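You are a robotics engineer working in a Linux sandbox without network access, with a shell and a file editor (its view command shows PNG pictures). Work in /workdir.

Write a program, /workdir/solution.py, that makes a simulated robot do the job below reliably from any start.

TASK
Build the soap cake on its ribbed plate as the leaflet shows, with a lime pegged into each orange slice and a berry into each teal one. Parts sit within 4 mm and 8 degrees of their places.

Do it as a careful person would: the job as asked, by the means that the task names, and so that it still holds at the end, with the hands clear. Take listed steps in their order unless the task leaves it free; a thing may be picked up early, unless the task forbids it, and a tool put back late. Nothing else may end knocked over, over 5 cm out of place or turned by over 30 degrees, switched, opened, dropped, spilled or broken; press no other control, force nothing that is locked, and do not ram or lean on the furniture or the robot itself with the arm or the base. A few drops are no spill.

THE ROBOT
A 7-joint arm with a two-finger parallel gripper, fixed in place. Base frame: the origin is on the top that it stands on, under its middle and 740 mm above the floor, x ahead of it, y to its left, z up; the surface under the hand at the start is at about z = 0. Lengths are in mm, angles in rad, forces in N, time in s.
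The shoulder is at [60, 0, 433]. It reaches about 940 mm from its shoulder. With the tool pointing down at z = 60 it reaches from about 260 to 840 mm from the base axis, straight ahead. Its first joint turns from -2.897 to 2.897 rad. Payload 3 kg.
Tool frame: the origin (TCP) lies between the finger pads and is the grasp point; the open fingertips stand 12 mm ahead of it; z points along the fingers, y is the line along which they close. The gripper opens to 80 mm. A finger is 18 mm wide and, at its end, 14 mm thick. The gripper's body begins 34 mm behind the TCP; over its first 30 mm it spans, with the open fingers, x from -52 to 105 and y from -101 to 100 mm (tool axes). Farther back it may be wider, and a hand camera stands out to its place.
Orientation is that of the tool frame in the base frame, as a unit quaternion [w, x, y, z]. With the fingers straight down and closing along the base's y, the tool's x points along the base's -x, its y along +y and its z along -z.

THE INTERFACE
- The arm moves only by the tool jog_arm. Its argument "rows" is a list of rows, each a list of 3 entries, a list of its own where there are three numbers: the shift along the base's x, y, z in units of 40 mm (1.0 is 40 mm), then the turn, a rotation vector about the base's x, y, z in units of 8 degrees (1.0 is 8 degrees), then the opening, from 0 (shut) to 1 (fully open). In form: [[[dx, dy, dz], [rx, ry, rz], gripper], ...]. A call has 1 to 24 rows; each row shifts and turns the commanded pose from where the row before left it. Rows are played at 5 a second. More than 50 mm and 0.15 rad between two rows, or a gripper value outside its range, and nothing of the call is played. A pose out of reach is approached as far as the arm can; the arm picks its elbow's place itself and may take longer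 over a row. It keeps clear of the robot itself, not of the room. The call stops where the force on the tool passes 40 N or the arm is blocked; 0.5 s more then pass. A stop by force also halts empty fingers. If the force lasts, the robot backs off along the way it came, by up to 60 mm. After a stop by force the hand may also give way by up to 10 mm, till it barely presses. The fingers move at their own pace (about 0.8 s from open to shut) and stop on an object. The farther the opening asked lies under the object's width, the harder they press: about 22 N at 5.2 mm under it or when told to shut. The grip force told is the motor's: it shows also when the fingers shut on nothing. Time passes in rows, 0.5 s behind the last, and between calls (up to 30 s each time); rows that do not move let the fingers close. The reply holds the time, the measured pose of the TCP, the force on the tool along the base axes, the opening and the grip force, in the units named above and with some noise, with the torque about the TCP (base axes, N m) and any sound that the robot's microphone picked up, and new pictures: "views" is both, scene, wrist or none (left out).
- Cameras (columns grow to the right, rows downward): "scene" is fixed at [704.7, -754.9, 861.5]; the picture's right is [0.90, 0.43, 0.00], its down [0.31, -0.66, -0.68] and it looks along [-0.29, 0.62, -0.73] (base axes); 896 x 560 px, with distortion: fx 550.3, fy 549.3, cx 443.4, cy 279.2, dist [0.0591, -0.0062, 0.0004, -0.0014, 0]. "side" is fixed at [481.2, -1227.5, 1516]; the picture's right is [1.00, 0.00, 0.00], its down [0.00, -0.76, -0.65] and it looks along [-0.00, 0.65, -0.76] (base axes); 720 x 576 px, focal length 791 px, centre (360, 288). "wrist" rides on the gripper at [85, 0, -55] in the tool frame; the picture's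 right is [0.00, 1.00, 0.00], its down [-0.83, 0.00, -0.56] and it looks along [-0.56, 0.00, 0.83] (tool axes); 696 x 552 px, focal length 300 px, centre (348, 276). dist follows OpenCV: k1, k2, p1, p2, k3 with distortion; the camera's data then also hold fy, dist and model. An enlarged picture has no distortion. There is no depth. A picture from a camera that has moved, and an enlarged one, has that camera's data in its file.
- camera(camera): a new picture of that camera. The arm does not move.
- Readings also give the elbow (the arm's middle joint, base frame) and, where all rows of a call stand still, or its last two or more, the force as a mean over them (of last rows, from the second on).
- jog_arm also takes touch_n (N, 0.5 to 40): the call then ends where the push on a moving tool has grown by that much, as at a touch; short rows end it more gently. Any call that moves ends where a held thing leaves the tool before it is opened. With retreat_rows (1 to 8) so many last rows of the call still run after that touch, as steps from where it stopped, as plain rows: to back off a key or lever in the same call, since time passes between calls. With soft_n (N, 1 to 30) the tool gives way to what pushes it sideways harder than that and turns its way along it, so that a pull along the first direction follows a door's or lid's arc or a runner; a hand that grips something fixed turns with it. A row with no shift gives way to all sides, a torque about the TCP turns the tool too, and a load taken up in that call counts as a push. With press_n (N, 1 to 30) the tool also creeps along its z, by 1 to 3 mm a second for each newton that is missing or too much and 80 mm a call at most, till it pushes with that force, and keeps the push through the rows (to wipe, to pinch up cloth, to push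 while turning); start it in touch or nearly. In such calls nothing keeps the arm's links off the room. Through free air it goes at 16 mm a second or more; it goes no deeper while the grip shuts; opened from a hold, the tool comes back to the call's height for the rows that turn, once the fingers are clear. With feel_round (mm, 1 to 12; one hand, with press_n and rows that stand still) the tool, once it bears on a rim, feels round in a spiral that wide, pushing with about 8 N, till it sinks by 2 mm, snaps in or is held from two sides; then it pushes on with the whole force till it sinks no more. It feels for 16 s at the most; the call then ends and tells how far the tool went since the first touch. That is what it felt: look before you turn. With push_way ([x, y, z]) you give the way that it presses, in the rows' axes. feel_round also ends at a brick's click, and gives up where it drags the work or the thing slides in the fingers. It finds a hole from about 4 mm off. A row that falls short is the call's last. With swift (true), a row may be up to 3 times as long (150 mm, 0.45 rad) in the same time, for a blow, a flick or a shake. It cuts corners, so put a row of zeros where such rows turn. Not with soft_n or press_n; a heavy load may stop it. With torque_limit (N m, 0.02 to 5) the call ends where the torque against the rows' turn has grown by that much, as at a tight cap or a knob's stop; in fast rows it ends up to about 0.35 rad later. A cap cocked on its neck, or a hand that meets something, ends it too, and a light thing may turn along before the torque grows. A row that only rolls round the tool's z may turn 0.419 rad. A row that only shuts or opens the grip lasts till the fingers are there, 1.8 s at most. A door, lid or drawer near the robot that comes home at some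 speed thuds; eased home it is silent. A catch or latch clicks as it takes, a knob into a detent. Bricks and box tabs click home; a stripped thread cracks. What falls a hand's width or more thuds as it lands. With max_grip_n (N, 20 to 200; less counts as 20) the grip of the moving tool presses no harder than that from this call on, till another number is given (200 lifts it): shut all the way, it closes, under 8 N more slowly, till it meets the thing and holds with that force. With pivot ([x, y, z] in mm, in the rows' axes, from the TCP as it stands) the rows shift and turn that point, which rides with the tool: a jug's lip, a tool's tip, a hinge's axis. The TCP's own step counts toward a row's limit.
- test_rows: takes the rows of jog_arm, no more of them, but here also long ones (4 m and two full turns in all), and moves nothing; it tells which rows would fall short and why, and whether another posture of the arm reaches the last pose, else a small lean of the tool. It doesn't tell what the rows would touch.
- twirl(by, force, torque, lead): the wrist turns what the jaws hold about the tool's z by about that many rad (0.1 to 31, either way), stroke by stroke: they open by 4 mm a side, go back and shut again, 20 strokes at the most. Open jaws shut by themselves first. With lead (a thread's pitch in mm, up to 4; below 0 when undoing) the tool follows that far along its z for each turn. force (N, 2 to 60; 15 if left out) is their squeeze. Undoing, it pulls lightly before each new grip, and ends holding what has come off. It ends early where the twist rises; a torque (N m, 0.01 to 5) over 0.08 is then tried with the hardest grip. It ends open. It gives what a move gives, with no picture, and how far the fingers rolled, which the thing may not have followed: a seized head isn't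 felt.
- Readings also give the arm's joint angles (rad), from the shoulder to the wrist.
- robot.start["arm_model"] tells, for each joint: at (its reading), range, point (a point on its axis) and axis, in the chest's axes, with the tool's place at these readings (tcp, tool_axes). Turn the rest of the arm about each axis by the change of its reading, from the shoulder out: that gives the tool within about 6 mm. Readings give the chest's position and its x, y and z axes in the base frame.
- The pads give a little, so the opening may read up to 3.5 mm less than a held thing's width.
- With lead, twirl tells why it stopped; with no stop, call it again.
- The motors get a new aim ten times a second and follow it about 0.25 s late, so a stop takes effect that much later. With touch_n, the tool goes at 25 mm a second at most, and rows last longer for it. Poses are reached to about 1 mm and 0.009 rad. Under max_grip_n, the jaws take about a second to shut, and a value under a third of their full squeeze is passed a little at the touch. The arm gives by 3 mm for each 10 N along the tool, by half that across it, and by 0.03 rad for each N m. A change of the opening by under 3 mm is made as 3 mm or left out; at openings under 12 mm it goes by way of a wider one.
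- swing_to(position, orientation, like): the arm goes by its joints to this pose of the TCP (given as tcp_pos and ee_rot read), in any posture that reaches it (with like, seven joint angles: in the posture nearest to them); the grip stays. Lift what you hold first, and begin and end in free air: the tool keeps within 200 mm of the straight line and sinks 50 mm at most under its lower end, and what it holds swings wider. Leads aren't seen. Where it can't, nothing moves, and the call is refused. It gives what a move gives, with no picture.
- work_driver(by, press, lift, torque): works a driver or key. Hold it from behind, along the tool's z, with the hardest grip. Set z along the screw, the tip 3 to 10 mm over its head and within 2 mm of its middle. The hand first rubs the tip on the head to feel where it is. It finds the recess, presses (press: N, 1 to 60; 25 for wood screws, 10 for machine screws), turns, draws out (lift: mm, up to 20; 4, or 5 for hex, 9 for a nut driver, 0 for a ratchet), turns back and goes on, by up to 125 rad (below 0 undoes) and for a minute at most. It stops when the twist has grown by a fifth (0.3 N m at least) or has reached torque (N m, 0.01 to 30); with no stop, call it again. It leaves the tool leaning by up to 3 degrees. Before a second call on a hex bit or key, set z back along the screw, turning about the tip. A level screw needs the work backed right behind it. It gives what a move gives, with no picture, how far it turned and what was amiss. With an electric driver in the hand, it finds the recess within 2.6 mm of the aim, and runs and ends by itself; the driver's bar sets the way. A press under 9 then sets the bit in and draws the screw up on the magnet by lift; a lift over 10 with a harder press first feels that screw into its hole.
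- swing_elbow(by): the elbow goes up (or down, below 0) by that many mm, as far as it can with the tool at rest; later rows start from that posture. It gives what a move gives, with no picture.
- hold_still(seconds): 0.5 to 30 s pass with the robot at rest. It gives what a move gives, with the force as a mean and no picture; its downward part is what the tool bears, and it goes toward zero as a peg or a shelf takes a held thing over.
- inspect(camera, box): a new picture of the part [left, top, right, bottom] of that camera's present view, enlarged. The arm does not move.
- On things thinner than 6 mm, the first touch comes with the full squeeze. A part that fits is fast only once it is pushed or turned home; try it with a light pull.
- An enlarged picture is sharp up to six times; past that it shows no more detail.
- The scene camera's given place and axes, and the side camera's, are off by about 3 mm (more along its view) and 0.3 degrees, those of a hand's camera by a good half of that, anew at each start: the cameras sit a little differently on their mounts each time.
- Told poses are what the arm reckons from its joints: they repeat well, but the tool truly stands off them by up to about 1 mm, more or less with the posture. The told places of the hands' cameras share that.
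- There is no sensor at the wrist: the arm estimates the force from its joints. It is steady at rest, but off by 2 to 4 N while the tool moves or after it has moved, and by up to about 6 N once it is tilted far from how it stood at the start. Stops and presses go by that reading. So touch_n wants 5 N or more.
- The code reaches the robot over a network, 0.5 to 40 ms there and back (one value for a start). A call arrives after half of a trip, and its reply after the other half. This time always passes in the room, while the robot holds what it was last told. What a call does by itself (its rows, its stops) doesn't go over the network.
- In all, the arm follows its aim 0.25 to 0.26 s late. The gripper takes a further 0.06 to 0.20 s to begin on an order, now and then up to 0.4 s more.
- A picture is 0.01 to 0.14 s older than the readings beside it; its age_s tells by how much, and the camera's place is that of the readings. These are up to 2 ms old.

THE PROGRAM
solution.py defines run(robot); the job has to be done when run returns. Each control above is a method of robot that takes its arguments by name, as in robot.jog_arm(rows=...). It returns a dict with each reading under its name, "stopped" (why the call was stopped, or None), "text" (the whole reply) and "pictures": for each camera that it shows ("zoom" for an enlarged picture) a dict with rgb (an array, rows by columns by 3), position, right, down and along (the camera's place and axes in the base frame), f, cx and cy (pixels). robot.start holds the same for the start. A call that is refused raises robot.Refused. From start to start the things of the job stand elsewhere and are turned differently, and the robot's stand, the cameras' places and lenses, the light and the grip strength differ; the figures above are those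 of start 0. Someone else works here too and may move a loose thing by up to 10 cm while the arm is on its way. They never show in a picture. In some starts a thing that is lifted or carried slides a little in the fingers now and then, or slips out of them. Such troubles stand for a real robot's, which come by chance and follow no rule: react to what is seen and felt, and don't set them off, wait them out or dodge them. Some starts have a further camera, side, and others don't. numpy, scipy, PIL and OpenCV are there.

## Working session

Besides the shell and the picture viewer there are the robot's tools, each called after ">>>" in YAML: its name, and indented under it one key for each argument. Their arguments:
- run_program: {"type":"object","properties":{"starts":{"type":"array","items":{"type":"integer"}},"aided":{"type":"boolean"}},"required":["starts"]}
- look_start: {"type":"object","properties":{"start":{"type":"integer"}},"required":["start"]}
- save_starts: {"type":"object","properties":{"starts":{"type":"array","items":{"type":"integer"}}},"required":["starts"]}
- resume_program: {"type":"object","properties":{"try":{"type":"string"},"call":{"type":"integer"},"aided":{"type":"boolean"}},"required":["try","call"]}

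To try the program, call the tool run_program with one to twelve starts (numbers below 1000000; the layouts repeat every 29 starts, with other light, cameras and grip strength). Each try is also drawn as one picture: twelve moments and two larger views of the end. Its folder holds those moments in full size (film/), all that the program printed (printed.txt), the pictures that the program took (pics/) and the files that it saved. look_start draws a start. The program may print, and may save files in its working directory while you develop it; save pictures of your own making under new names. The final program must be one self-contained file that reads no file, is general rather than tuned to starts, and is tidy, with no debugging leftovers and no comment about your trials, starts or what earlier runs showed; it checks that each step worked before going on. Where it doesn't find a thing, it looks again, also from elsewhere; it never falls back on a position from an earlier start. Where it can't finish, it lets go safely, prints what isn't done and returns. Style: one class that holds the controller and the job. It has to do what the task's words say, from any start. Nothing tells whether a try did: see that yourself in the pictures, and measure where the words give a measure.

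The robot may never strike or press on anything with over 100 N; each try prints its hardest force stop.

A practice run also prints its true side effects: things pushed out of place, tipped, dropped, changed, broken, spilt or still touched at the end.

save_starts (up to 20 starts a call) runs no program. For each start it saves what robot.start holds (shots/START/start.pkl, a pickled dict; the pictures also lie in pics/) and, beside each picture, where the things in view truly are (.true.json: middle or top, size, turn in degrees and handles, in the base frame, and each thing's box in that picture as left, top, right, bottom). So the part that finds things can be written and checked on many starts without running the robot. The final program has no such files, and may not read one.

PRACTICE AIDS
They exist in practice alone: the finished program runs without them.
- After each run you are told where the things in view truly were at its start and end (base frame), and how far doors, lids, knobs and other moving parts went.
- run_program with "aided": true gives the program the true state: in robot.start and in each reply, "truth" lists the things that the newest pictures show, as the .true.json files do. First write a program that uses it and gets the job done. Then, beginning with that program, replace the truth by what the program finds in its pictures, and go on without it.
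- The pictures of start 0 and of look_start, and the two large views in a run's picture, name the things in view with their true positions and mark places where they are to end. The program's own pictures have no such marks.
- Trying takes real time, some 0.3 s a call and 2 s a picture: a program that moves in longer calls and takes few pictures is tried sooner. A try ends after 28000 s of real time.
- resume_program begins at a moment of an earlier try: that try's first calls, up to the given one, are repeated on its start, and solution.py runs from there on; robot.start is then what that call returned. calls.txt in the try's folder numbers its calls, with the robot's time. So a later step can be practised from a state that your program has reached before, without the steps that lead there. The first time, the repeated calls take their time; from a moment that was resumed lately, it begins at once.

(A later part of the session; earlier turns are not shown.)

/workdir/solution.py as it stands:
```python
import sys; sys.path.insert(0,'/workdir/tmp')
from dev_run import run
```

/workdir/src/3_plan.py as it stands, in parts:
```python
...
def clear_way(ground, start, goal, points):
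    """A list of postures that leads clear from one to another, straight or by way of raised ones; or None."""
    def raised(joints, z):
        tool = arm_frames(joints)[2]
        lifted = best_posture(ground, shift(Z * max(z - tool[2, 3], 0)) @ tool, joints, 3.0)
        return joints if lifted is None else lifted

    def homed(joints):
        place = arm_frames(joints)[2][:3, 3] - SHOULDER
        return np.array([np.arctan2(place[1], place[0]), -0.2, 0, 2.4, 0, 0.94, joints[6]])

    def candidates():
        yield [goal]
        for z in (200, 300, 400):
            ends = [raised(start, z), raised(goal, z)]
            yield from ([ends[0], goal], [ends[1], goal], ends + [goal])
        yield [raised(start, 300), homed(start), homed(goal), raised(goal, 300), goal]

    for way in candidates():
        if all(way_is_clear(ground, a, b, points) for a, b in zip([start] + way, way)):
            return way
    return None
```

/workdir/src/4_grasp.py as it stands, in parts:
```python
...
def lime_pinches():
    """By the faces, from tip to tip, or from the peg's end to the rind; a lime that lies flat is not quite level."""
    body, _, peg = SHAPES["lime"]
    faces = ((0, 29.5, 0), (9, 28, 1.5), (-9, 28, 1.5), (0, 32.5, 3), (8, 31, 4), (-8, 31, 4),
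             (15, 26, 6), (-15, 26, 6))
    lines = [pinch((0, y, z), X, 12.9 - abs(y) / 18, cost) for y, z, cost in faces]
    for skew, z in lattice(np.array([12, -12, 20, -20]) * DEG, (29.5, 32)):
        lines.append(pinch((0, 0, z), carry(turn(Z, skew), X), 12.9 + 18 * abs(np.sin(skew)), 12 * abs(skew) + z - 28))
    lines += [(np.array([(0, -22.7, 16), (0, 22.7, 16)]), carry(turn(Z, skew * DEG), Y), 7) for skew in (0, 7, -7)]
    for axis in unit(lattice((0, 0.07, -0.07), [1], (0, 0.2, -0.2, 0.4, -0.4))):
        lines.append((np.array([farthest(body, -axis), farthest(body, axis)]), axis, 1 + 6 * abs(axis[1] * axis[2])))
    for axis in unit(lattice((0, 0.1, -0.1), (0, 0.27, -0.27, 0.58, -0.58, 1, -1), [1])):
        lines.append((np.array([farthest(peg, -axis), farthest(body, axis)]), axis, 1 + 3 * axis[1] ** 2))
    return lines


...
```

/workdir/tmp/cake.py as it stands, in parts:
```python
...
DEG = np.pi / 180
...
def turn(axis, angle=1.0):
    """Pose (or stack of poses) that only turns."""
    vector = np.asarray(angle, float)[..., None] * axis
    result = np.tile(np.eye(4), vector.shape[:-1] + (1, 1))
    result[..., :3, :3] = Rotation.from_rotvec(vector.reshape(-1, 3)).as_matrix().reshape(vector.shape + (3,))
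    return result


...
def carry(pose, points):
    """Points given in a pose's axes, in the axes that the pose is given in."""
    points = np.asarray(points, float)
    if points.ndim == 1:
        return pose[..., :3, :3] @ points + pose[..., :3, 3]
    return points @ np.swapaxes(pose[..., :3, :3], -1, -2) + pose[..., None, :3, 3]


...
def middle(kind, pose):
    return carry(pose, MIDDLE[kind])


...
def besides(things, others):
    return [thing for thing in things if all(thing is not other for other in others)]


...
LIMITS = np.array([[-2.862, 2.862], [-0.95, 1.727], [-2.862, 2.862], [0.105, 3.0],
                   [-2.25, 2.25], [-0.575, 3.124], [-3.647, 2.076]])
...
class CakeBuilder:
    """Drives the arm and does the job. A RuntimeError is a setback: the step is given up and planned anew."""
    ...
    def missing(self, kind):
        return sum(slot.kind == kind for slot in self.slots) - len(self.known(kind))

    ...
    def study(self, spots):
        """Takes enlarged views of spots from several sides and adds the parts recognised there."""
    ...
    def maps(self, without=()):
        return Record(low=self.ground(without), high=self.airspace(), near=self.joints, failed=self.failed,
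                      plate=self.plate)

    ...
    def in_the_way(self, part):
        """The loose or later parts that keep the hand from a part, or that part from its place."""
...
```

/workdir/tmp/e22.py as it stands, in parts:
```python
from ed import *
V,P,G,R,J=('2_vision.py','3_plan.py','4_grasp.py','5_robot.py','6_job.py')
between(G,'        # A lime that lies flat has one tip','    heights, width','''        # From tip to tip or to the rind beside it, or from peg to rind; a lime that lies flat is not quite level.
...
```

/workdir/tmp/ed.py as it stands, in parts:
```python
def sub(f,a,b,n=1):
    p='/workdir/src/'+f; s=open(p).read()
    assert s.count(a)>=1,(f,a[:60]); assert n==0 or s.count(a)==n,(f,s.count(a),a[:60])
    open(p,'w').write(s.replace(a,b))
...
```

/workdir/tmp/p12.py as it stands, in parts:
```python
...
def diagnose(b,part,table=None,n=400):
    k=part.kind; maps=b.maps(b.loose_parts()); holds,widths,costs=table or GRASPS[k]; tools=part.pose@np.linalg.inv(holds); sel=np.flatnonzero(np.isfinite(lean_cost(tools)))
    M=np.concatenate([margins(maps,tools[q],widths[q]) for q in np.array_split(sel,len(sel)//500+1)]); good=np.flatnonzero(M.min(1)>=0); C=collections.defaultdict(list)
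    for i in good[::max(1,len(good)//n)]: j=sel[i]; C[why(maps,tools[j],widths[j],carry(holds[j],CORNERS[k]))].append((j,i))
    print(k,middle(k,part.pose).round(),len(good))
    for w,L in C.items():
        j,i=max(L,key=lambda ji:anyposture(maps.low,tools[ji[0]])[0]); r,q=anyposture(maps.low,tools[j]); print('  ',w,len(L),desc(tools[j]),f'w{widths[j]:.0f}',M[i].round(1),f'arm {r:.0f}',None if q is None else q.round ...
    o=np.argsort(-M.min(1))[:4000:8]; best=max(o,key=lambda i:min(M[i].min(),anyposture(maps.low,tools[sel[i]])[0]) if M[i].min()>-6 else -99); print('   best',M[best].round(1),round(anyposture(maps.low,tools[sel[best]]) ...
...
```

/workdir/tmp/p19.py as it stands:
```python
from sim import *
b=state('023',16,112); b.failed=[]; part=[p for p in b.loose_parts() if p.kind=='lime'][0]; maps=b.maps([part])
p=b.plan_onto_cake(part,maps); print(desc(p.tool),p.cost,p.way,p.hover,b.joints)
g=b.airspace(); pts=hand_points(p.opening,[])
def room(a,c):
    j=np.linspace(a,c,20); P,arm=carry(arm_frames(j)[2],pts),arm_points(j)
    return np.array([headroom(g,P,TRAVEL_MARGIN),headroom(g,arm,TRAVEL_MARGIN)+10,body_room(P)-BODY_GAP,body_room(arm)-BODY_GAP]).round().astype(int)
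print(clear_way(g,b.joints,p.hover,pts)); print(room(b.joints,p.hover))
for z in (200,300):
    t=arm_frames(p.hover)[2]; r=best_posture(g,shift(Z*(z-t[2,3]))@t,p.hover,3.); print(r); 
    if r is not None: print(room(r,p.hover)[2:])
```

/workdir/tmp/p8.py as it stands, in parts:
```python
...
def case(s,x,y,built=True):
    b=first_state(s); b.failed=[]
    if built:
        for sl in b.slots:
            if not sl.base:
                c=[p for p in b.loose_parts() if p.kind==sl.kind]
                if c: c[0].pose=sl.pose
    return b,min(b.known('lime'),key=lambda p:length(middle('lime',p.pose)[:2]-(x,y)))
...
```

```bash
cd /workdir/tmp && sed -i 's/^b=state(.023.,16,112); b.failed=\[\];/b=state("023",16,112); b.failed=[]\nfor q in b.known("orange"): q.pose[2,3]=25\nif 1:/' p19.py && python p19.py
```

```text
lean 23 cam -23 sl -0 5.253972037869129 [ 0.    0.   80.46] [-1.01  0.72  0.86  2.79  2.07 -0.53  1.27] [0.08 0.38 0.03 2.52 0.24 0.25 0.67]
None
[[ 44  34  24  18  12   5   0  -4  -8 -12 -16 -18 -19 -18 -16 -12  -6   2  12  25]
 [165 158 156 150 143 137 131 125 121 118 115 114 113 114 116 119 124 129 136 144]
 [ 35  35  35  35  35  35  35  35  35  35  35  35  35  35  35  35  35  35  25   7]
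 [ 35  35  35  35  35  35  35  35  35  35  35  35  35  35  35  35  35  35  35  35]]
None
None
```

```bash
cd /workdir/tmp && python - <<'E'
from ed import *
sub('3_plan.py','''        yield [raised(start, 300), homed(start), homed(goal), raised(goal, 300), goal]
''','''        yield [raised(start, 300), homed(start), homed(goal), raised(goal, 300), goal]
        chance = np.random.default_rng(0)
        for spread in np.linspace(0.1, 0.5, 200):
            shares = np.sort(chance.random((chance.integers(1, 3), 1)), 0)
            bends = start + shares * (goal - start) + chance.normal(0, spread, (len(shares), 7))
            yield [*np.clip(bends, LIMITS[:, 0] + 0.1, LIMITS[:, 1] - 0.1), goal]
''')
sub('3_plan.py','straight or by way of raised ones; or None."""','straight or by way of others; or None."""')
E
sh build.sh; python p19.py | head -3; sed -i '/if not pick.delivery:/,+2d' sim.py; sed -i '/PICK SWIVEL/d' dev_run.py; (python sim.py 1 12 21 > s1.txt 2>&1 &  python sim.py 8 16 2 > s2.txt 2>&1; wait); cat s1.txt s2.txt | grep -v "orange\|teal\|berry\|core\|cream\|t94"
```

```text
lean 23 cam -23 sl -0 5.253972037869129 [ 0.    0.   80.46] [-1.01  0.72  0.86  2.79  2.07 -0.53  1.27] [0.08 0.38 0.03 2.52 0.24 0.25 0.67]
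[array([-0.33,  0.47,  0.37,  2.76,  0.67,  0.17,  1.  ]), array([-0.41,  0.59,  0.43,  2.82,  1.4 ,  0.03,  1.12]), array([-1.01,  0.72,  0.86,  2.79,  2.07, -0.53,  1.27])]
[[ 44  34  24  18  12   5   0  -4  -8 -12 -16 -18 -19 -18 -16 -12  -6   2  12  25]
   lime [175  12  16] t0 c10.6 w19/45 [lean 55 cam 55] -> cake t0 [lean 55 cam 55] up 0.0 7s
   lime [173 -65  26] t0 c6.5 w45/59 [lean 41 cam 39 sl 11] -> [570 282] t0 [lean 41 cam 39 sl 11] up 1.5 17s
1 moves 20 left 0 64 s
   lime [224   4  25] t0 c5.5 w13/39 [lean 15 cam -15] -> cake t0 [lean 15 cam -15] up 0.0 1s
   FAIL no grasp for any lime part [(array([179., -38.,  25.]), 0)] 15s
   missing lime
12 moves 24 left 0 77 s
   lime [ 505 -144   25] t0 c6.0 w17/25 [lean 20 cam 20] -> cake t0 [lean 20 cam 20] up 0.0 1s
   lime [167 -37  17] t0 c16.7 w12/20 [lean 20 cam -20] -> cake t0 [lean 20 cam -20] up 0.0 2s
21 moves 24 left 0 88 s
   lime [ 444 -207   25] t0 c7.6 w17/25 [lean 47 cam 47] -> cake t0 [lean 47 cam 48] up 0.0 2s
   lime [ 192 -126   25] t0 c7.4 w17/27 [lean 45 cam 45] -> cake t0 [lean 45 cam 45] up 0.0 2s
   lime [187  11  15] t0 c8.7 w19/45 [lean 53 cam 53] -> cake t5 [lean 48 cam 48] up 0.0 5s
8 moves 19 left 0 32 s
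   lime [194 -40  25] t0 c4.8 w46/72 [lean 23 cam -23] -> cake t5 [lean 17 cam -18] up 3.6 7s
16 moves 19 left 0 38 s
   FAIL no grasp for any lime part [(array([160., -79.,  25.]), 0)] 14s
   missing lime
2 moves 22 left 0 79 s
```

```bash
cd /workdir/tmp && cat > p16.py <<'E'
from p14 import *
b,p=case(12,179,-38,False); diagnose(b,p)
E
python p16.py
```

```text
lime [179. -38.  25.] 0
   best [ 6.2 -0.   2.1] 35 lean 25 cam -25 sl 0 w45
```

```bash
cd /workdir/tmp && python - <<'E'
from ed import *
sub('4_grasp.py','''    lines += [(np.array([(0, -22.7, 16), (0, 22.7, 16)]), carry(turn(Z, skew * DEG), Y), 7) for skew in (0, 7, -7)]
''','''    for skew, z in ((0, 15), (0, 17.5), (6 * DEG, 17), (-6 * DEG, 17)):
        lines.append((np.array([(0, -22.7, z), (0, 22.7, z)]), carry(turn(Z, skew), Y), z - 9))
''')
E
sh build.sh; python p16.py; python sim.py 12 | grep "lime\|moves"
```

```text
lime [179. -38.  25.] 2
   hover 0.2:- 0.6:1.9 1.2:1.6 1 lean 25 cam -25 sl 0 w45 [7.  0.8 0.3] arm 35 [ 0.   0.9 -0.5  2.7 -1.9 -0.4 -1.4]
   OK 1 lean 25 cam -25 sl 0 w45 [7.7 1.5 2.1] arm 35 [ 0.1  0.9 -0.5  2.7 -1.8 -0.4 -1.4]
   best [7.7 1.5 2.1] 35 lean 25 cam -25 sl 0 w45
   lime [438 -49  17] t94 c1.3 w32/46 [lean 3 cam 2 sl -2] -> [ 323 -285] t94 [lean 3 cam 2 sl -2] up 0.0 1s
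   lime [ 315 -299   17] t94 c6.2 w46/72 [lean 12 cam -11] -> cake t5 [lean 78 cam 77] up 3.6 1s
   lime [224   4  25] t0 c5.5 w13/39 [lean 15 cam -15] -> cake t0 [lean 15 cam -15] up 0.0 1s
   lime [179 -38  25] t0 c13.4 w45/71 [lean 25 cam -25] -> cake t5 [lean 20 cam -20] up 2.9 3s
12 moves 24 left 0 62 s
```

```bash
cd /workdir/tmp && cat > dev_near.py <<'E'
"""probe: survey, then only set aside the toppings near the stand"""
import sys; sys.path.insert(0,'/workdir/tmp')
import dev_run
def near(b,cake): return [p for p in b.parts if p.kind=='lime' and cake.middle(p.kind,p.pose)[0]<200 and -110<cake.middle(p.kind,p.pose)[1]<100]
def prepare(b,cake,log):
    def attempts(due):
        for p in near(b,cake):
            yield b.plan_set_aside,p
            yield from ((b.plan_set_aside,o) for o in b.in_the_way(p))
    b.attempts=attempts; b.cake=cake
    orig=cake.CakeBuilder.next_pick
    def next_pick(s):
        for planner,part in attempts([]):
            plan=planner(part,s.maps([part]))
            if plan: return part,plan
        due=near(s,cake); s.failed,s.parts=[],cake.besides(s.parts,due); s.study([cake.Record(kind='lime',place=cake.middle('lime',p.pose),views=[]) for p in due]); raise RuntimeError('no grasp')
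    cake.CakeBuilder.next_pick=next_pick
def run(robot):
    dev_run.run(robot,prepare=prepare,limit=1200,until=lambda s:s.slots and s.searches+(not s.missing('lime')) and not s.load and not near(s,s.cake))
E
echo "import sys; sys.path.insert(0,'/workdir/tmp')
from dev_near import run" > ../solution.py
```

```text
(no output)
```

>>> run_program:
  starts: [1,30,8,37,12,41,70,16,45,21,50,79]
  aided: true

```text
start 1: the program ran to its end; ended at 310 s after 251 calls; force stops 0; side effects: none; picture: runs/024_start1/film.png
truly, at the start (base frame, mm): lemongrass soap slice middle [553.0, 213.0, 29.0], turned -68.0 degrees; pegged soap lime middle [175.0, 11.0, 16.0], turned -42.0 degrees; mint soap slice middle [444.0, 281.0, 23.0], turned -107.0 degrees; soap berry middle [201.0, 78.0, 9.0], turned -30.0 degrees; lemongrass soap slice middle [865.0, 212.0, 29.0], turned 43.0 degrees; pegged soap lime middle [173.0, -67.0, 25.0], turned -178.0 degrees; mint soap slice middle [577.0, 405.0, 24.0], turned -98.0 degrees; soap berry middle [409.0, -30.0, 26.0], turned -124.0 degrees; lemongrass soap slice middle [838.0, 332.0, 25.0], turned 155.0 degrees; pegged soap lime middle [483.0, -93.0, 25.0], turned -171.0 degrees; mint soap slice middle [664.0, 134.0, 29.0], turned -123.0 degrees; soap berry middle [368.0, -258.0, 26.0], turned -160.0 degrees; lemongrass soap slice middle [627.0, -15.0, 29.0], turned -45.0 degrees; pegged soap lime middle [533.0, -51.0, 25.0], turned -126.0 degrees; mint soap slice middle [738.0, 176.0, 29.0], turned -128.0 degrees; soap berry middle [496.0, -145.0, 26.0], turned 52.0 degrees
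truly, at the end (base frame, mm): lemongrass soap slice middle [553.0, 213.0, 29.0], turned -68.0 degrees; pegged soap lime middle [415.0, -219.0, 25.0], turned -132.0 degrees; mint soap slice middle [444.0, 281.0, 23.0], turned -107.0 degrees; soap berry middle [201.0, 78.0, 9.0], turned -30.0 degrees; lemongrass soap slice middle [865.0, 212.0, 29.0], turned 43.0 degrees; pegged soap lime middle [310.0, -293.0, 25.0], turned 137.0 degrees; mint soap slice middle [577.0, 405.0, 24.0], turned -98.0 degrees; soap berry middle [409.0, -30.0, 26.0], turned -124.0 degrees; lemongrass soap slice middle [838.0, 332.0, 25.0], turned 155.0 degrees; pegged soap lime middle [483.0, -93.0, 25.0], turned -171.0 degrees; mint soap slice middle [664.0, 134.0, 29.0], turned -123.0 degrees; soap berry middle [368.0, -258.0, 26.0], turned -160.0 degrees; lemongrass soap slice middle [627.0, -15.0, 29.0], turned -45.0 degrees; pegged soap lime middle [533.0, -51.0, 25.0], turned -126.0 degrees; mint soap slice middle [738.0, 176.0, 29.0], turned -128.0 degrees; soap berry middle [496.0, -145.0, 26.0], turned 52.0 degrees
505s 1 setbacks; CUT

start 30: the program ran to its end; ended at 244 s after 209 calls; force stops 0; side effects: none; picture: runs/024_start30/film.png
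truly, at the start (base frame, mm): lemongrass soap slice middle [553.0, 213.0, 29.0], turned -68.0 degrees; pegged soap lime middle [175.0, 11.0, 16.0], turned -42.0 degrees; mint soap slice middle [444.0, 281.0, 23.0], turned -107.0 degrees; soap berry middle [201.0, 78.0, 9.0], turned -30.0 degrees; lemongrass soap slice middle [865.0, 212.0, 29.0], turned 43.0 degrees; pegged soap lime middle [173.0, -67.0, 25.0], turned -178.0 degrees; mint soap slice middle [577.0, 405.0, 24.0], turned -98.0 degrees; soap berry middle [409.0, -30.0, 26.0], turned -124.0 degrees; lemongrass soap slice middle [838.0, 332.0, 25.0], turned 155.0 degrees; pegged soap lime middle [483.0, -93.0, 25.0], turned -171.0 degrees; mint soap slice middle [664.0, 134.0, 29.0], turned -123.0 degrees; soap berry middle [368.0, -258.0, 26.0], turned -160.0 degrees; lemongrass soap slice middle [627.0, -15.0, 29.0], turned -45.0 degrees; pegged soap lime middle [533.0, -51.0, 25.0], turned -126.0 degrees; mint soap slice middle [738.0, 176.0, 29.0], turned -128.0 degrees; soap berry middle [496.0, -145.0, 26.0], turned 52.0 degrees
truly, at the end (base frame, mm): lemongrass soap slice middle [553.0, 213.0, 29.0], turned -68.0 degrees; pegged soap lime middle [143.0, 7.0, 7.0], turned 162.0 degrees; mint soap slice middle [444.0, 281.0, 23.0], turned -107.0 degrees; soap berry middle [201.0, 78.0, 9.0], turned -30.0 degrees; lemongrass soap slice middle [865.0, 212.0, 29.0], turned 43.0 degrees; pegged soap lime middle [311.0, -294.0, 25.0], turned 138.0 degrees; mint soap slice middle [577.0, 405.0, 24.0], turned -98.0 degrees; soap berry middle [409.0, -30.0, 26.0], turned -124.0 degrees; lemongrass soap slice middle [838.0, 332.0, 25.0], turned 155.0 degrees; pegged soap lime middle [483.0, -93.0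, 25.0], turned -171.0 degrees; mint soap slice middle [664.0, 134.0, 29.0], turned -123.0 degrees; soap berry middle [368.0, -258.0, 26.0], turned -160.0 degrees; lemongrass soap slice middle [627.0, -15.0, 29.0], turned -45.0 degrees; pegged soap lime middle [533.0, -51.0, 25.0], turned -126.0 degrees; mint soap slice middle [738.0, 176.0, 29.0], turned -128.0 degrees; soap berry middle [496.0, -145.0, 26.0], turned 52.0 degrees
424s 2 setbacks; CUT

start 8: the program ran to its end; ended at 175 s after 167 calls; force stops 0; side effects: none; picture: runs/024_start8/film.png
truly, at the start (base frame, mm): lemongrass soap slice middle [432.0, 251.0, 25.0], turned -45.0 degrees; pegged soap lime middle [187.0, 11.0, 16.0], turned 140.0 degrees; mint soap slice middle [767.0, 398.0, 26.0], turned 141.0 degrees; soap berry middle [233.0, -155.0, 26.0], turned 115.0 degrees; lemongrass soap slice middle [836.0, 332.0, 26.0], turned 9.0 degrees; pegged soap lime middle [192.0, -125.0, 25.0], turned -46.0 degrees; mint soap slice middle [625.0, 346.0, 29.0], turned 48.0 degrees; soap berry middle [600.0, 48.0, 26.0], turned -142.0 degrees; lemongrass soap slice middle [730.0, 309.0, 29.0], turned 135.0 degrees; pegged soap lime middle [502.0, -122.0, 25.0], turned -153.0 degrees; mint soap slice middle [602.0, 157.0, 29.0], turned -70.0 degrees; soap berry middle [375.0, -213.0, 26.0], turned -92.0 degrees; lemongrass soap slice middle [563.0, -24.0, 29.0], turned 175.0 degrees; pegged soap lime middle [443.0, -207.0, 25.0], turned -24.0 degrees; mint soap slice middle [667.0, 246.0, 29.0], turned 135.0 degrees; soap berry middle [412.0, -166.0, 26.0], turned 79.0 degrees
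truly, at the end (base frame, mm): lemongrass soap slice middle [432.0, 251.0, 25.0], turned -45.0 degrees; pegged soap lime middle [356.0, -278.0, 25.0], turned 5.0 degrees; mint soap slice middle [767.0, 398.0, 26.0], turned 141.0 degrees; soap berry middle [233.0, -155.0, 26.0], turned 115.0 degrees; lemongrass soap slice middle [836.0, 332.0, 26.0], turned 9.0 degrees; pegged soap lime middle [192.0, -125.0, 25.0], turned -46.0 degrees; mint soap slice middle [625.0, 346.0, 29.0], turned 48.0 degrees; soap berry middle [600.0, 48.0, 26.0], turned -142.0 degrees; lemongrass soap slice middle [730.0, 309.0, 29.0], turned 135.0 degrees; pegged soap lime middle [502.0, -122.0, 25.0], turned -153.0 degrees; mint soap slice middle [602.0, 157.0, 29.0], turned -70.0 degrees; soap berry middle [375.0, -213.0, 26.0], turned -92.0 degrees; lemongrass soap slice middle [563.0, -24.0, 29.0], turned 175.0 degrees; pegged soap lime middle [443.0, -207.0, 25.0], turned -24.0 degrees; mint soap slice middle [667.0, 246.0, 29.0], turned 135.0 degrees; soap berry middle [412.0, -166.0, 26.0], turned 79.0 degrees
340s 1 setbacks; CUT

start 37: the program ran to its end; ended at 159 s after 162 calls; force stops 0; side effects: none; picture: runs/024_start37/film.png
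truly, at the start (base frame, mm): lemongrass soap slice middle [432.0, 251.0, 25.0], turned -45.0 degrees; pegged soap lime middle [187.0, 11.0, 16.0], turned 140.0 degrees; mint soap slice middle [767.0, 398.0, 26.0], turned 141.0 degrees; soap berry middle [233.0, -155.0, 26.0], turned 115.0 degrees; lemongrass soap slice middle [836.0, 332.0, 26.0], turned 9.0 degrees; pegged soap lime middle [192.0, -125.0, 25.0], turned -46.0 degrees; mint soap slice middle [625.0, 346.0, 29.0], turned 48.0 degrees; soap berry middle [600.0, 48.0, 26.0], turned -142.0 degrees; lemongrass soap slice middle [730.0, 309.0, 29.0], turned 135.0 degrees; pegged soap lime middle [502.0, -122.0, 25.0], turned -153.0 degrees; mint soap slice middle [602.0, 157.0, 29.0], turned -70.0 degrees; soap berry middle [375.0, -213.0, 26.0], turned -92.0 degrees; lemongrass soap slice middle [563.0, -24.0, 29.0], turned 175.0 degrees; pegged soap lime middle [443.0, -207.0, 25.0], turned -24.0 degrees; mint soap slice middle [667.0, 246.0, 29.0], turned 135.0 degrees; soap berry middle [412.0, -166.0, 26.0], turned 79.0 degrees
truly, at the end (base frame, mm): lemongrass soap slice middle [432.0, 251.0, 25.0], turned -45.0 degrees; pegged soap lime middle [360.0, -279.0, 25.0], turned 4.0 degrees; mint soap slice middle [767.0, 398.0, 26.0], turned 141.0 degrees; soap berry middle [233.0, -155.0, 26.0], turned 115.0 degrees; lemongrass soap slice middle [836.0, 332.0, 26.0], turned 9.0 degrees; pegged soap lime middle [192.0, -125.0, 25.0], turned -46.0 degrees; mint soap slice middle [625.0, 346.0, 29.0], turned 48.0 degrees; soap berry middle [600.0, 48.0, 26.0], turned -142.0 degrees; lemongrass soap slice middle [730.0, 309.0, 29.0], turned 135.0 degrees; pegged soap lime middle [502.0, -122.0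, 25.0], turned -153.0 degrees; mint soap slice middle [602.0, 157.0, 29.0], turned -70.0 degrees; soap berry middle [375.0, -213.0, 26.0], turned -92.0 degrees; lemongrass soap slice middle [563.0, -24.0, 29.0], turned 175.0 degrees; pegged soap lime middle [443.0, -207.0, 25.0], turned -24.0 degrees; mint soap slice middle [667.0, 246.0, 29.0], turned 135.0 degrees; soap berry middle [412.0, -166.0, 26.0], turned 79.0 degrees
290s 1 setbacks; CUT

start 12: the program ran to its end; ended at 282 s after 237 calls; force stops 0; side effects: none; picture: runs/024_start12/film.png
truly, at the start (base frame, mm): lemongrass soap slice middle [568.0, 190.0, 29.0], turned 117.0 degrees; pegged soap lime middle [179.0, -38.0, 25.0], turned 162.0 degrees; mint soap slice middle [347.0, 247.0, 20.0], turned 132.0 degrees; soap berry middle [174.0, -157.0, 18.0], turned -47.0 degrees; lemongrass soap slice middle [732.0, 181.0, 29.0], turned 135.0 degrees; pegged soap lime middle [224.0, 5.0, 25.0], turned 106.0 degrees; mint soap slice middle [426.0, 322.0, 20.0], turned -25.0 degrees; soap berry middle [403.0, -26.0, 26.0], turned 90.0 degrees; lemongrass soap slice middle [663.0, 225.0, 29.0], turned 35.0 degrees; pegged soap lime middle [379.0, -141.0, 29.0], turned 74.0 degrees; mint soap slice middle [662.0, 103.0, 29.0], turned 49.0 degrees; soap berry middle [250.0, -204.0, 26.0], turned -64.0 degrees; lemongrass soap slice middle [600.0, 2.0, 29.0], turned 70.0 degrees; pegged soap lime middle [438.0, -49.0, 16.0], turned -154.0 degrees; mint soap slice middle [805.0, 360.0, 26.0], turned 59.0 degrees; soap berry middle [507.0, -67.0, 26.0], turned -103.0 degrees
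truly, at the end (base frame, mm): lemongrass soap slice middle [545.0, 261.0, 29.0], turned 117.0 degrees; pegged soap lime middle [398.0, 142.0, 16.0], turned 74.0 degrees; mint soap slice middle [347.0, 247.0, 20.0], turned 132.0 degrees; soap berry middle [174.0, -157.0, 19.0], turned -47.0 degrees; lemongrass soap slice middle [732.0, 181.0, 29.0], turned 135.0 degrees; pegged soap lime middle [499.0, -129.0, 25.0], turned -119.0 degrees; mint soap slice middle [426.0, 322.0, 20.0], turned -25.0 degrees; soap berry middle [403.0, -26.0, 26.0], turned 90.0 degrees; lemongrass soap slice middle [663.0, 225.0, 29.0], turned 35.0 degrees; pegged soap lime middle [379.0, -141.0, 29.0], turned 74.0 degrees; mint soap slice middle [662.0, 103.0, 29.0], turned 49.0 degrees; soap berry middle [250.0, -204.0, 26.0], turned -64.0 degrees; lemongrass soap slice middle [601.0, 1.0, 29.0], turned 70.0 degrees; pegged soap lime middle [438.0, -49.0, 16.0], turned -154.0 degrees; mint soap slice middle [805.0, 360.0, 26.0], turned 59.0 degrees; soap berry middle [507.0, -67.0, 26.0], turned -103.0 degrees
464s 2 setbacks; CUT

start 41: the program ran to its end; ended at 299 s after 251 calls; force stops 1, the hardest at 151 N; side effects: none; picture: runs/024_start41/film.png
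truly, at the start (base frame, mm): lemongrass soap slice middle [568.0, 190.0, 29.0], turned 117.0 degrees; pegged soap lime middle [179.0, -38.0, 25.0], turned 162.0 degrees; mint soap slice middle [347.0, 247.0, 20.0], turned 132.0 degrees; soap berry middle [174.0, -157.0, 18.0], turned -47.0 degrees; lemongrass soap slice middle [732.0, 181.0, 29.0], turned 135.0 degrees; pegged soap lime middle [224.0, 5.0, 25.0], turned 106.0 degrees; mint soap slice middle [426.0, 322.0, 20.0], turned -25.0 degrees; soap berry middle [403.0, -26.0, 26.0], turned 90.0 degrees; lemongrass soap slice middle [663.0, 225.0, 29.0], turned 35.0 degrees; pegged soap lime middle [379.0, -141.0, 29.0], turned 74.0 degrees; mint soap slice middle [662.0, 103.0, 29.0], turned 49.0 degrees; soap berry middle [250.0, -204.0, 26.0], turned -64.0 degrees; lemongrass soap slice middle [600.0, 2.0, 29.0], turned 70.0 degrees; pegged soap lime middle [438.0, -49.0, 16.0], turned -154.0 degrees; mint soap slice middle [805.0, 360.0, 26.0], turned 59.0 degrees; soap berry middle [507.0, -67.0, 26.0], turned -103.0 degrees
truly, at the end (base frame, mm): lemongrass soap slice middle [546.0, 261.0, 29.0], turned 118.0 degrees; pegged soap lime middle [331.0, 48.0, 16.0], turned 68.0 degrees; mint soap slice middle [347.0, 247.0, 20.0], turned 132.0 degrees; soap berry middle [174.0, -157.0, 19.0], turned -47.0 degrees; lemongrass soap slice middle [732.0, 181.0, 29.0], turned 135.0 degrees; pegged soap lime middle [435.0, -195.0, 25.0], turned -120.0 degrees; mint soap slice middle [426.0, 322.0, 20.0], turned -25.0 degrees; soap berry middle [403.0, -25.0, 26.0], turned 90.0 degrees; lemongrass soap slice middle [663.0, 225.0, 29.0], turned 35.0 degrees; pegged soap lime middle [380.0, -141.0, 29.0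], turned 74.0 degrees; mint soap slice middle [663.0, 104.0, 29.0], turned 49.0 degrees; soap berry middle [250.0, -204.0, 26.0], turned -64.0 degrees; lemongrass soap slice middle [600.0, 2.0, 29.0], turned 70.0 degrees; pegged soap lime middle [439.0, -49.0, 16.0], turned -154.0 degrees; mint soap slice middle [805.0, 361.0, 26.0], turned 59.0 degrees; soap berry middle [507.0, -67.0, 26.0], turned -103.0 degrees
484s 2 setbacks; CUT

start 70: the program ran to its end; ended at 293 s after 248 calls; force stops 0; side effects: none; picture: runs/024_start70/film.png
truly, at the start (base frame, mm): lemongrass soap slice middle [568.0, 190.0, 29.0], turned 117.0 degrees; pegged soap lime middle [179.0, -37.0, 25.0], turned 162.0 degrees; mint soap slice middle [347.0, 247.0, 20.0], turned 132.0 degrees; soap berry middle [174.0, -157.0, 18.0], turned -47.0 degrees; lemongrass soap slice middle [732.0, 181.0, 29.0], turned 135.0 degrees; pegged soap lime middle [224.0, 5.0, 25.0], turned 106.0 degrees; mint soap slice middle [426.0, 322.0, 20.0], turned -25.0 degrees; soap berry middle [403.0, -25.0, 26.0], turned 90.0 degrees; lemongrass soap slice middle [663.0, 225.0, 29.0], turned 35.0 degrees; pegged soap lime middle [379.0, -141.0, 29.0], turned 74.0 degrees; mint soap slice middle [662.0, 103.0, 29.0], turned 49.0 degrees; soap berry middle [250.0, -204.0, 26.0], turned -63.0 degrees; lemongrass soap slice middle [600.0, 2.0, 29.0], turned 70.0 degrees; pegged soap lime middle [438.0, -49.0, 16.0], turned -154.0 degrees; mint soap slice middle [805.0, 361.0, 26.0], turned 59.0 degrees; soap berry middle [507.0, -67.0, 26.0], turned -103.0 degrees
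truly, at the end (base frame, mm): lemongrass soap slice middle [545.0, 262.0, 29.0], turned 117.0 degrees; pegged soap lime middle [375.0, 126.0, 16.0], turned -36.0 degrees; mint soap slice middle [347.0, 247.0, 20.0], turned 132.0 degrees; soap berry middle [174.0, -157.0, 19.0], turned -47.0 degrees; lemongrass soap slice middle [732.0, 181.0, 29.0], turned 135.0 degrees; pegged soap lime middle [489.0, -132.0, 16.0], turned 5.0 degrees; mint soap slice middle [426.0, 322.0, 20.0], turned -25.0 degrees; soap berry middle [403.0, -25.0, 26.0], turned 90.0 degrees; lemongrass soap slice middle [663.0, 225.0, 29.0], turned 35.0 degrees; pegged soap lime middle [379.0, -141.0, 29.0], turned 74.0 degrees; mint soap slice middle [662.0, 104.0, 29.0], turned 49.0 degrees; soap berry middle [250.0, -204.0, 26.0], turned -64.0 degrees; lemongrass soap slice middle [600.0, 2.0, 29.0], turned 70.0 degrees; pegged soap lime middle [438.0, -49.0, 16.0], turned -154.0 degrees; mint soap slice middle [805.0, 361.0, 26.0], turned 59.0 degrees; soap berry middle [507.0, -67.0, 26.0], turned -103.0 degrees
497s 2 setbacks; CUT

start 16: the program ran to its end; ended at 169 s after 163 calls; force stops 0; side effects: none; picture: runs/024_start16/film.png
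truly, at the start (base frame, mm): lemongrass soap slice middle [549.0, 394.0, 20.0], turned 15.0 degrees; pegged soap lime middle [395.0, 205.0, 16.0], turned 177.0 degrees; mint soap slice middle [460.0, 329.0, 20.0], turned -30.0 degrees; soap berry middle [279.0, 63.0, 26.0], turned 102.0 degrees; lemongrass soap slice middle [750.0, 153.0, 29.0], turned 127.0 degrees; pegged soap lime middle [194.0, -40.0, 25.0], turned -20.0 degrees; mint soap slice middle [706.0, 467.0, 26.0], turned -30.0 degrees; soap berry middle [527.0, -79.0, 26.0], turned -144.0 degrees; lemongrass soap slice middle [733.0, 287.0, 29.0], turned 124.0 degrees; pegged soap lime middle [327.0, -88.0, 29.0], turned -135.0 degrees; mint soap slice middle [662.0, 94.0, 29.0], turned -150.0 degrees; soap berry middle [303.0, -224.0, 26.0], turned -55.0 degrees; lemongrass soap slice middle [594.0, 204.0, 29.0], turned 55.0 degrees; pegged soap lime middle [595.0, 6.0, 25.0], turned 167.0 degrees; mint soap slice middle [667.0, 246.0, 29.0], turned 135.0 degrees; soap berry middle [435.0, -195.0, 26.0], turned -123.0 degrees
truly, at the end (base frame, mm): lemongrass soap slice middle [549.0, 394.0, 20.0], turned 15.0 degrees; pegged soap lime middle [395.0, 205.0, 16.0], turned 177.0 degrees; mint soap slice middle [460.0, 329.0, 20.0], turned -30.0 degrees; soap berry middle [279.0, 63.0, 26.0], turned 102.0 degrees; lemongrass soap slice middle [750.0, 153.0, 29.0], turned 127.0 degrees; pegged soap lime middle [495.0, -132.0, 25.0], turned 115.0 degrees; mint soap slice middle [706.0, 467.0, 26.0], turned -30.0 degrees; soap berry middle [527.0, -79.0, 26.0], turned -144.0 degrees; lemongrass soap slice middle [733.0, 287.0, 29.0], turned 124.0 degrees; pegged soap lime middle [327.0, -88.0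, 29.0], turned -135.0 degrees; mint soap slice middle [662.0, 94.0, 29.0], turned -150.0 degrees; soap berry middle [303.0, -224.0, 26.0], turned -55.0 degrees; lemongrass soap slice middle [594.0, 204.0, 29.0], turned 55.0 degrees; pegged soap lime middle [595.0, 6.0, 25.0], turned 167.0 degrees; mint soap slice middle [667.0, 246.0, 29.0], turned 135.0 degrees; soap berry middle [435.0, -195.0, 26.0], turned -123.0 degrees
315s 1 setbacks; CUT

start 45: the program ran to its end; ended at 164 s after 164 calls; force stops 0; side effects: none; picture: runs/024_start45/film.png
truly, at the start (base frame, mm): lemongrass soap slice middle [548.0, 394.0, 20.0], turned 15.0 degrees; pegged soap lime middle [395.0, 205.0, 16.0], turned 177.0 degrees; mint soap slice middle [460.0, 329.0, 20.0], turned -30.0 degrees; soap berry middle [279.0, 63.0, 26.0], turned 102.0 degrees; lemongrass soap slice middle [750.0, 153.0, 29.0], turned 127.0 degrees; pegged soap lime middle [194.0, -40.0, 25.0], turned -19.0 degrees; mint soap slice middle [706.0, 467.0, 26.0], turned -30.0 degrees; soap berry middle [527.0, -78.0, 26.0], turned -144.0 degrees; lemongrass soap slice middle [733.0, 287.0, 29.0], turned 124.0 degrees; pegged soap lime middle [327.0, -88.0, 29.0], turned -135.0 degrees; mint soap slice middle [662.0, 94.0, 29.0], turned -150.0 degrees; soap berry middle [303.0, -224.0, 26.0], turned -55.0 degrees; lemongrass soap slice middle [594.0, 204.0, 29.0], turned 55.0 degrees; pegged soap lime middle [595.0, 6.0, 25.0], turned 168.0 degrees; mint soap slice middle [666.0, 246.0, 29.0], turned 135.0 degrees; soap berry middle [435.0, -194.0, 26.0], turned -123.0 degrees
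truly, at the end (base frame, mm): lemongrass soap slice middle [548.0, 394.0, 20.0], turned 15.0 degrees; pegged soap lime middle [395.0, 205.0, 16.0], turned 177.0 degrees; mint soap slice middle [460.0, 329.0, 20.0], turned -30.0 degrees; soap berry middle [279.0, 63.0, 26.0], turned 102.0 degrees; lemongrass soap slice middle [750.0, 153.0, 29.0], turned 127.0 degrees; pegged soap lime middle [494.0, -131.0, 25.0], turned 115.0 degrees; mint soap slice middle [706.0, 467.0, 26.0], turned -30.0 degrees; soap berry middle [527.0, -78.0, 26.0], turned -144.0 degrees; lemongrass soap slice middle [733.0, 287.0, 29.0], turned 124.0 degrees; pegged soap lime middle [327.0, -88.0, 29.0], turned -135.0 degrees; mint soap slice middle [662.0, 94.0, 29.0], turned -150.0 degrees; soap berry middle [303.0, -224.0, 26.0], turned -55.0 degrees; lemongrass soap slice middle [594.0, 204.0, 29.0], turned 55.0 degrees; pegged soap lime middle [595.0, 6.0, 25.0], turned 168.0 degrees; mint soap slice middle [666.0, 246.0, 29.0], turned 135.0 degrees; soap berry middle [435.0, -194.0, 26.0], turned -123.0 degrees
310s 1 setbacks; CUT

start 21: the program ran to its end; ended at 194 s after 176 calls; force stops 0; side effects: none; picture: runs/024_start21/film.png
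truly, at the start (base frame, mm): lemongrass soap slice middle [346.0, 239.0, 20.0], turned 48.0 degrees; pegged soap lime middle [167.0, -37.0, 16.0], turned 78.0 degrees; mint soap slice middle [456.0, 446.0, 20.0], turned -50.0 degrees; soap berry middle [293.0, 148.0, 17.0], turned -37.0 degrees; lemongrass soap slice middle [754.0, 177.0, 29.0], turned 146.0 degrees; pegged soap lime middle [246.0, 62.0, 8.0], turned 155.0 degrees; mint soap slice middle [601.0, 284.0, 29.0], turned 151.0 degrees; soap berry middle [501.0, -67.0, 26.0], turned -9.0 degrees; lemongrass soap slice middle [840.0, 333.0, 25.0], turned 171.0 degrees; pegged soap lime middle [506.0, -144.0, 25.0], turned 97.0 degrees; mint soap slice middle [605.0, -18.0, 29.0], turned 32.0 degrees; soap berry middle [385.0, -211.0, 26.0], turned 114.0 degrees; lemongrass soap slice middle [645.0, 157.0, 29.0], turned 49.0 degrees; pegged soap lime middle [473.0, -131.0, 16.0], turned -68.0 degrees; mint soap slice middle [667.0, 246.0, 29.0], turned 135.0 degrees; soap berry middle [404.0, -3.0, 26.0], turned -96.0 degrees
truly, at the end (base frame, mm): lemongrass soap slice middle [346.0, 239.0, 20.0], turned 48.0 degrees; pegged soap lime middle [167.0, -37.0, 16.0], turned 78.0 degrees; mint soap slice middle [456.0, 446.0, 20.0], turned -50.0 degrees; soap berry middle [293.0, 148.0, 17.0], turned -37.0 degrees; lemongrass soap slice middle [754.0, 177.0, 29.0], turned 146.0 degrees; pegged soap lime middle [246.0, 62.0, 8.0], turned 155.0 degrees; mint soap slice middle [601.0, 284.0, 29.0], turned 151.0 degrees; soap berry middle [501.0, -67.0, 26.0], turned -9.0 degrees; lemongrass soap slice middle [840.0, 333.0, 25.0], turned 171.0 degrees; pegged soap lime middle [506.0, -144.0, 25.0],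 turned 97.0 degrees; mint soap slice middle [605.0, -18.0, 29.0], turned 32.0 degrees; soap berry middle [385.0, -211.0, 26.0], turned 114.0 degrees; lemongrass soap slice middle [645.0, 157.0, 29.0], turned 49.0 degrees; pegged soap lime middle [473.0, -131.0, 16.0], turned -68.0 degrees; mint soap slice middle [667.0, 246.0, 29.0], turned 135.0 degrees; soap berry middle [404.0, -3.0, 26.0], turned -96.0 degrees
340s 2 setbacks; CUT

start 50: the program ran to its end; ended at 233 s after 203 calls; force stops 0; side effects: none; picture: runs/024_start50/film.png
truly, at the start (base frame, mm): lemongrass soap slice middle [346.0, 239.0, 20.0], turned 48.0 degrees; pegged soap lime middle [167.0, -37.0, 16.0], turned 78.0 degrees; mint soap slice middle [456.0, 446.0, 20.0], turned -50.0 degrees; soap berry middle [293.0, 148.0, 17.0], turned -37.0 degrees; lemongrass soap slice middle [754.0, 177.0, 29.0], turned 146.0 degrees; pegged soap lime middle [246.0, 62.0, 8.0], turned 155.0 degrees; mint soap slice middle [601.0, 284.0, 29.0], turned 151.0 degrees; soap berry middle [501.0, -67.0, 26.0], turned -9.0 degrees; lemongrass soap slice middle [840.0, 333.0, 25.0], turned 171.0 degrees; pegged soap lime middle [506.0, -144.0, 25.0], turned 97.0 degrees; mint soap slice middle [605.0, -18.0, 29.0], turned 32.0 degrees; soap berry middle [385.0, -211.0, 26.0], turned 114.0 degrees; lemongrass soap slice middle [645.0, 157.0, 29.0], turned 49.0 degrees; pegged soap lime middle [473.0, -131.0, 16.0], turned -68.0 degrees; mint soap slice middle [667.0, 246.0, 29.0], turned 135.0 degrees; soap berry middle [404.0, -3.0, 26.0], turned -96.0 degrees
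truly, at the end (base frame, mm): lemongrass soap slice middle [346.0, 239.0, 20.0], turned 48.0 degrees; pegged soap lime middle [167.0, -37.0, 16.0], turned 78.0 degrees; mint soap slice middle [456.0, 446.0, 20.0], turned -50.0 degrees; soap berry middle [293.0, 148.0, 17.0], turned -37.0 degrees; lemongrass soap slice middle [754.0, 177.0, 29.0], turned 146.0 degrees; pegged soap lime middle [246.0, 62.0, 8.0], turned 155.0 degrees; mint soap slice middle [601.0, 284.0, 29.0], turned 151.0 degrees; soap berry middle [501.0, -67.0, 26.0], turned -9.0 degrees; lemongrass soap slice middle [840.0, 333.0, 25.0], turned 171.0 degrees; pegged soap lime middle [506.0, -144.0, 25.0], turned 97.0 degrees; mint soap slice middle [605.0, -18.0, 29.0], turned 32.0 degrees; soap berry middle [385.0, -211.0, 26.0], turned 114.0 degrees; lemongrass soap slice middle [645.0, 157.0, 29.0], turned 49.0 degrees; pegged soap lime middle [473.0, -131.0, 16.0], turned -68.0 degrees; mint soap slice middle [667.0, 246.0, 29.0], turned 135.0 degrees; soap berry middle [404.0, -3.0, 26.0], turned -96.0 degrees
414s 5 setbacks; CUT

start 79: the program ran to its end; ended at 207 s after 188 calls; force stops 0; side effects: none; picture: runs/024_start79/film.png
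truly, at the start (base frame, mm): lemongrass soap slice middle [346.0, 239.0, 20.0], turned 48.0 degrees; pegged soap lime middle [167.0, -37.0, 16.0], turned 78.0 degrees; mint soap slice middle [456.0, 446.0, 20.0], turned -50.0 degrees; soap berry middle [293.0, 148.0, 17.0], turned -37.0 degrees; lemongrass soap slice middle [754.0, 177.0, 29.0], turned 146.0 degrees; pegged soap lime middle [246.0, 62.0, 8.0], turned 155.0 degrees; mint soap slice middle [601.0, 284.0, 29.0], turned 151.0 degrees; soap berry middle [501.0, -67.0, 26.0], turned -9.0 degrees; lemongrass soap slice middle [840.0, 333.0, 25.0], turned 171.0 degrees; pegged soap lime middle [506.0, -144.0, 25.0], turned 97.0 degrees; mint soap slice middle [605.0, -18.0, 29.0], turned 32.0 degrees; soap berry middle [385.0, -211.0, 26.0], turned 114.0 degrees; lemongrass soap slice middle [645.0, 157.0, 29.0], turned 49.0 degrees; pegged soap lime middle [473.0, -131.0, 16.0], turned -68.0 degrees; mint soap slice middle [667.0, 246.0, 29.0], turned 135.0 degrees; soap berry middle [404.0, -3.0, 26.0], turned -96.0 degrees
truly, at the end (base frame, mm): lemongrass soap slice middle [346.0, 239.0, 20.0], turned 48.0 degrees; pegged soap lime middle [167.0, -37.0, 16.0], turned 78.0 degrees; mint soap slice middle [456.0, 446.0, 20.0], turned -50.0 degrees; soap berry middle [293.0, 148.0, 17.0], turned -37.0 degrees; lemongrass soap slice middle [754.0, 177.0, 29.0], turned 146.0 degrees; pegged soap lime middle [246.0, 62.0, 8.0], turned 155.0 degrees; mint soap slice middle [601.0, 284.0, 29.0], turned 151.0 degrees; soap berry middle [501.0, -67.0, 26.0], turned -9.0 degrees; lemongrass soap slice middle [840.0, 333.0, 25.0], turned 171.0 degrees; pegged soap lime middle [506.0, -144.0, 25.0],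 turned 97.0 degrees; mint soap slice middle [605.0, -18.0, 29.0], turned 32.0 degrees; soap berry middle [385.0, -211.0, 26.0], turned 114.0 degrees; lemongrass soap slice middle [645.0, 157.0, 29.0], turned 49.0 degrees; pegged soap lime middle [473.0, -131.0, 16.0], turned -68.0 degrees; mint soap slice middle [667.0, 246.0, 29.0], turned 135.0 degrees; soap berry middle [404.0, -3.0, 26.0], turned -96.0 degrees
355s 2 setbacks; CUT
```

```bash
cd /workdir && ls runs | tail -15 && python tmp/lg.py 024 41 -m 200 | head -150
```

```text
023_start4
023_start6
023_start8
024_start1
024_start12
024_start16
024_start21
024_start30
024_start37
024_start41
024_start45
024_start50
024_start70
024_start79
024_start8
== 024_start41
 132 PICK orange [568.4 190.1 28.9] t0 h117 cost 0.0 w53/79 [568. 190. 37.] lean 0 cam -0 sl -0 -> [546. 261. 9.] t0 l0 13s #19 call 139
   187 rec orange [546. 261. 29.4] t0 h118 sup 0.85 n3 #23
 187 PICK lime [224.4 4.8 24.6] t0 h-74 cost 6.1 w13/39 [226. 5. 44.] lean 13 cam -13 sl -0 -> [ 436. -194. 9.] t0 l13 4s #24 call 172
   240 rec lime [ 435.3 -195.3 25.4] t0 h60 sup 1.05 n3 #28
 240 PICK lime [179. -37.6 24.8] t0 h162 cost 12.8 w45/71 [188. -41. 32.] lean 25 cam -25 sl 0 -> [666. 376. 9.] t0 l25 2s #29 call 207
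   263 stopped swing_to the force on the tool passed its limit at 151 N (the readings are from after the stop); the commanded pose is now the measured one [0.1, 1.6, -0.5]
   270 SEARCH [350. 38. 38.] {'lime': 1}
   299 rec lime [332.2 47.3 16.7] t93 h61 sup 0.98 n3 #32
   299 ### Setback: a lime part slipped out of the fingers.
   299 CUT #33 18
   299 ### The cake is complete.
```

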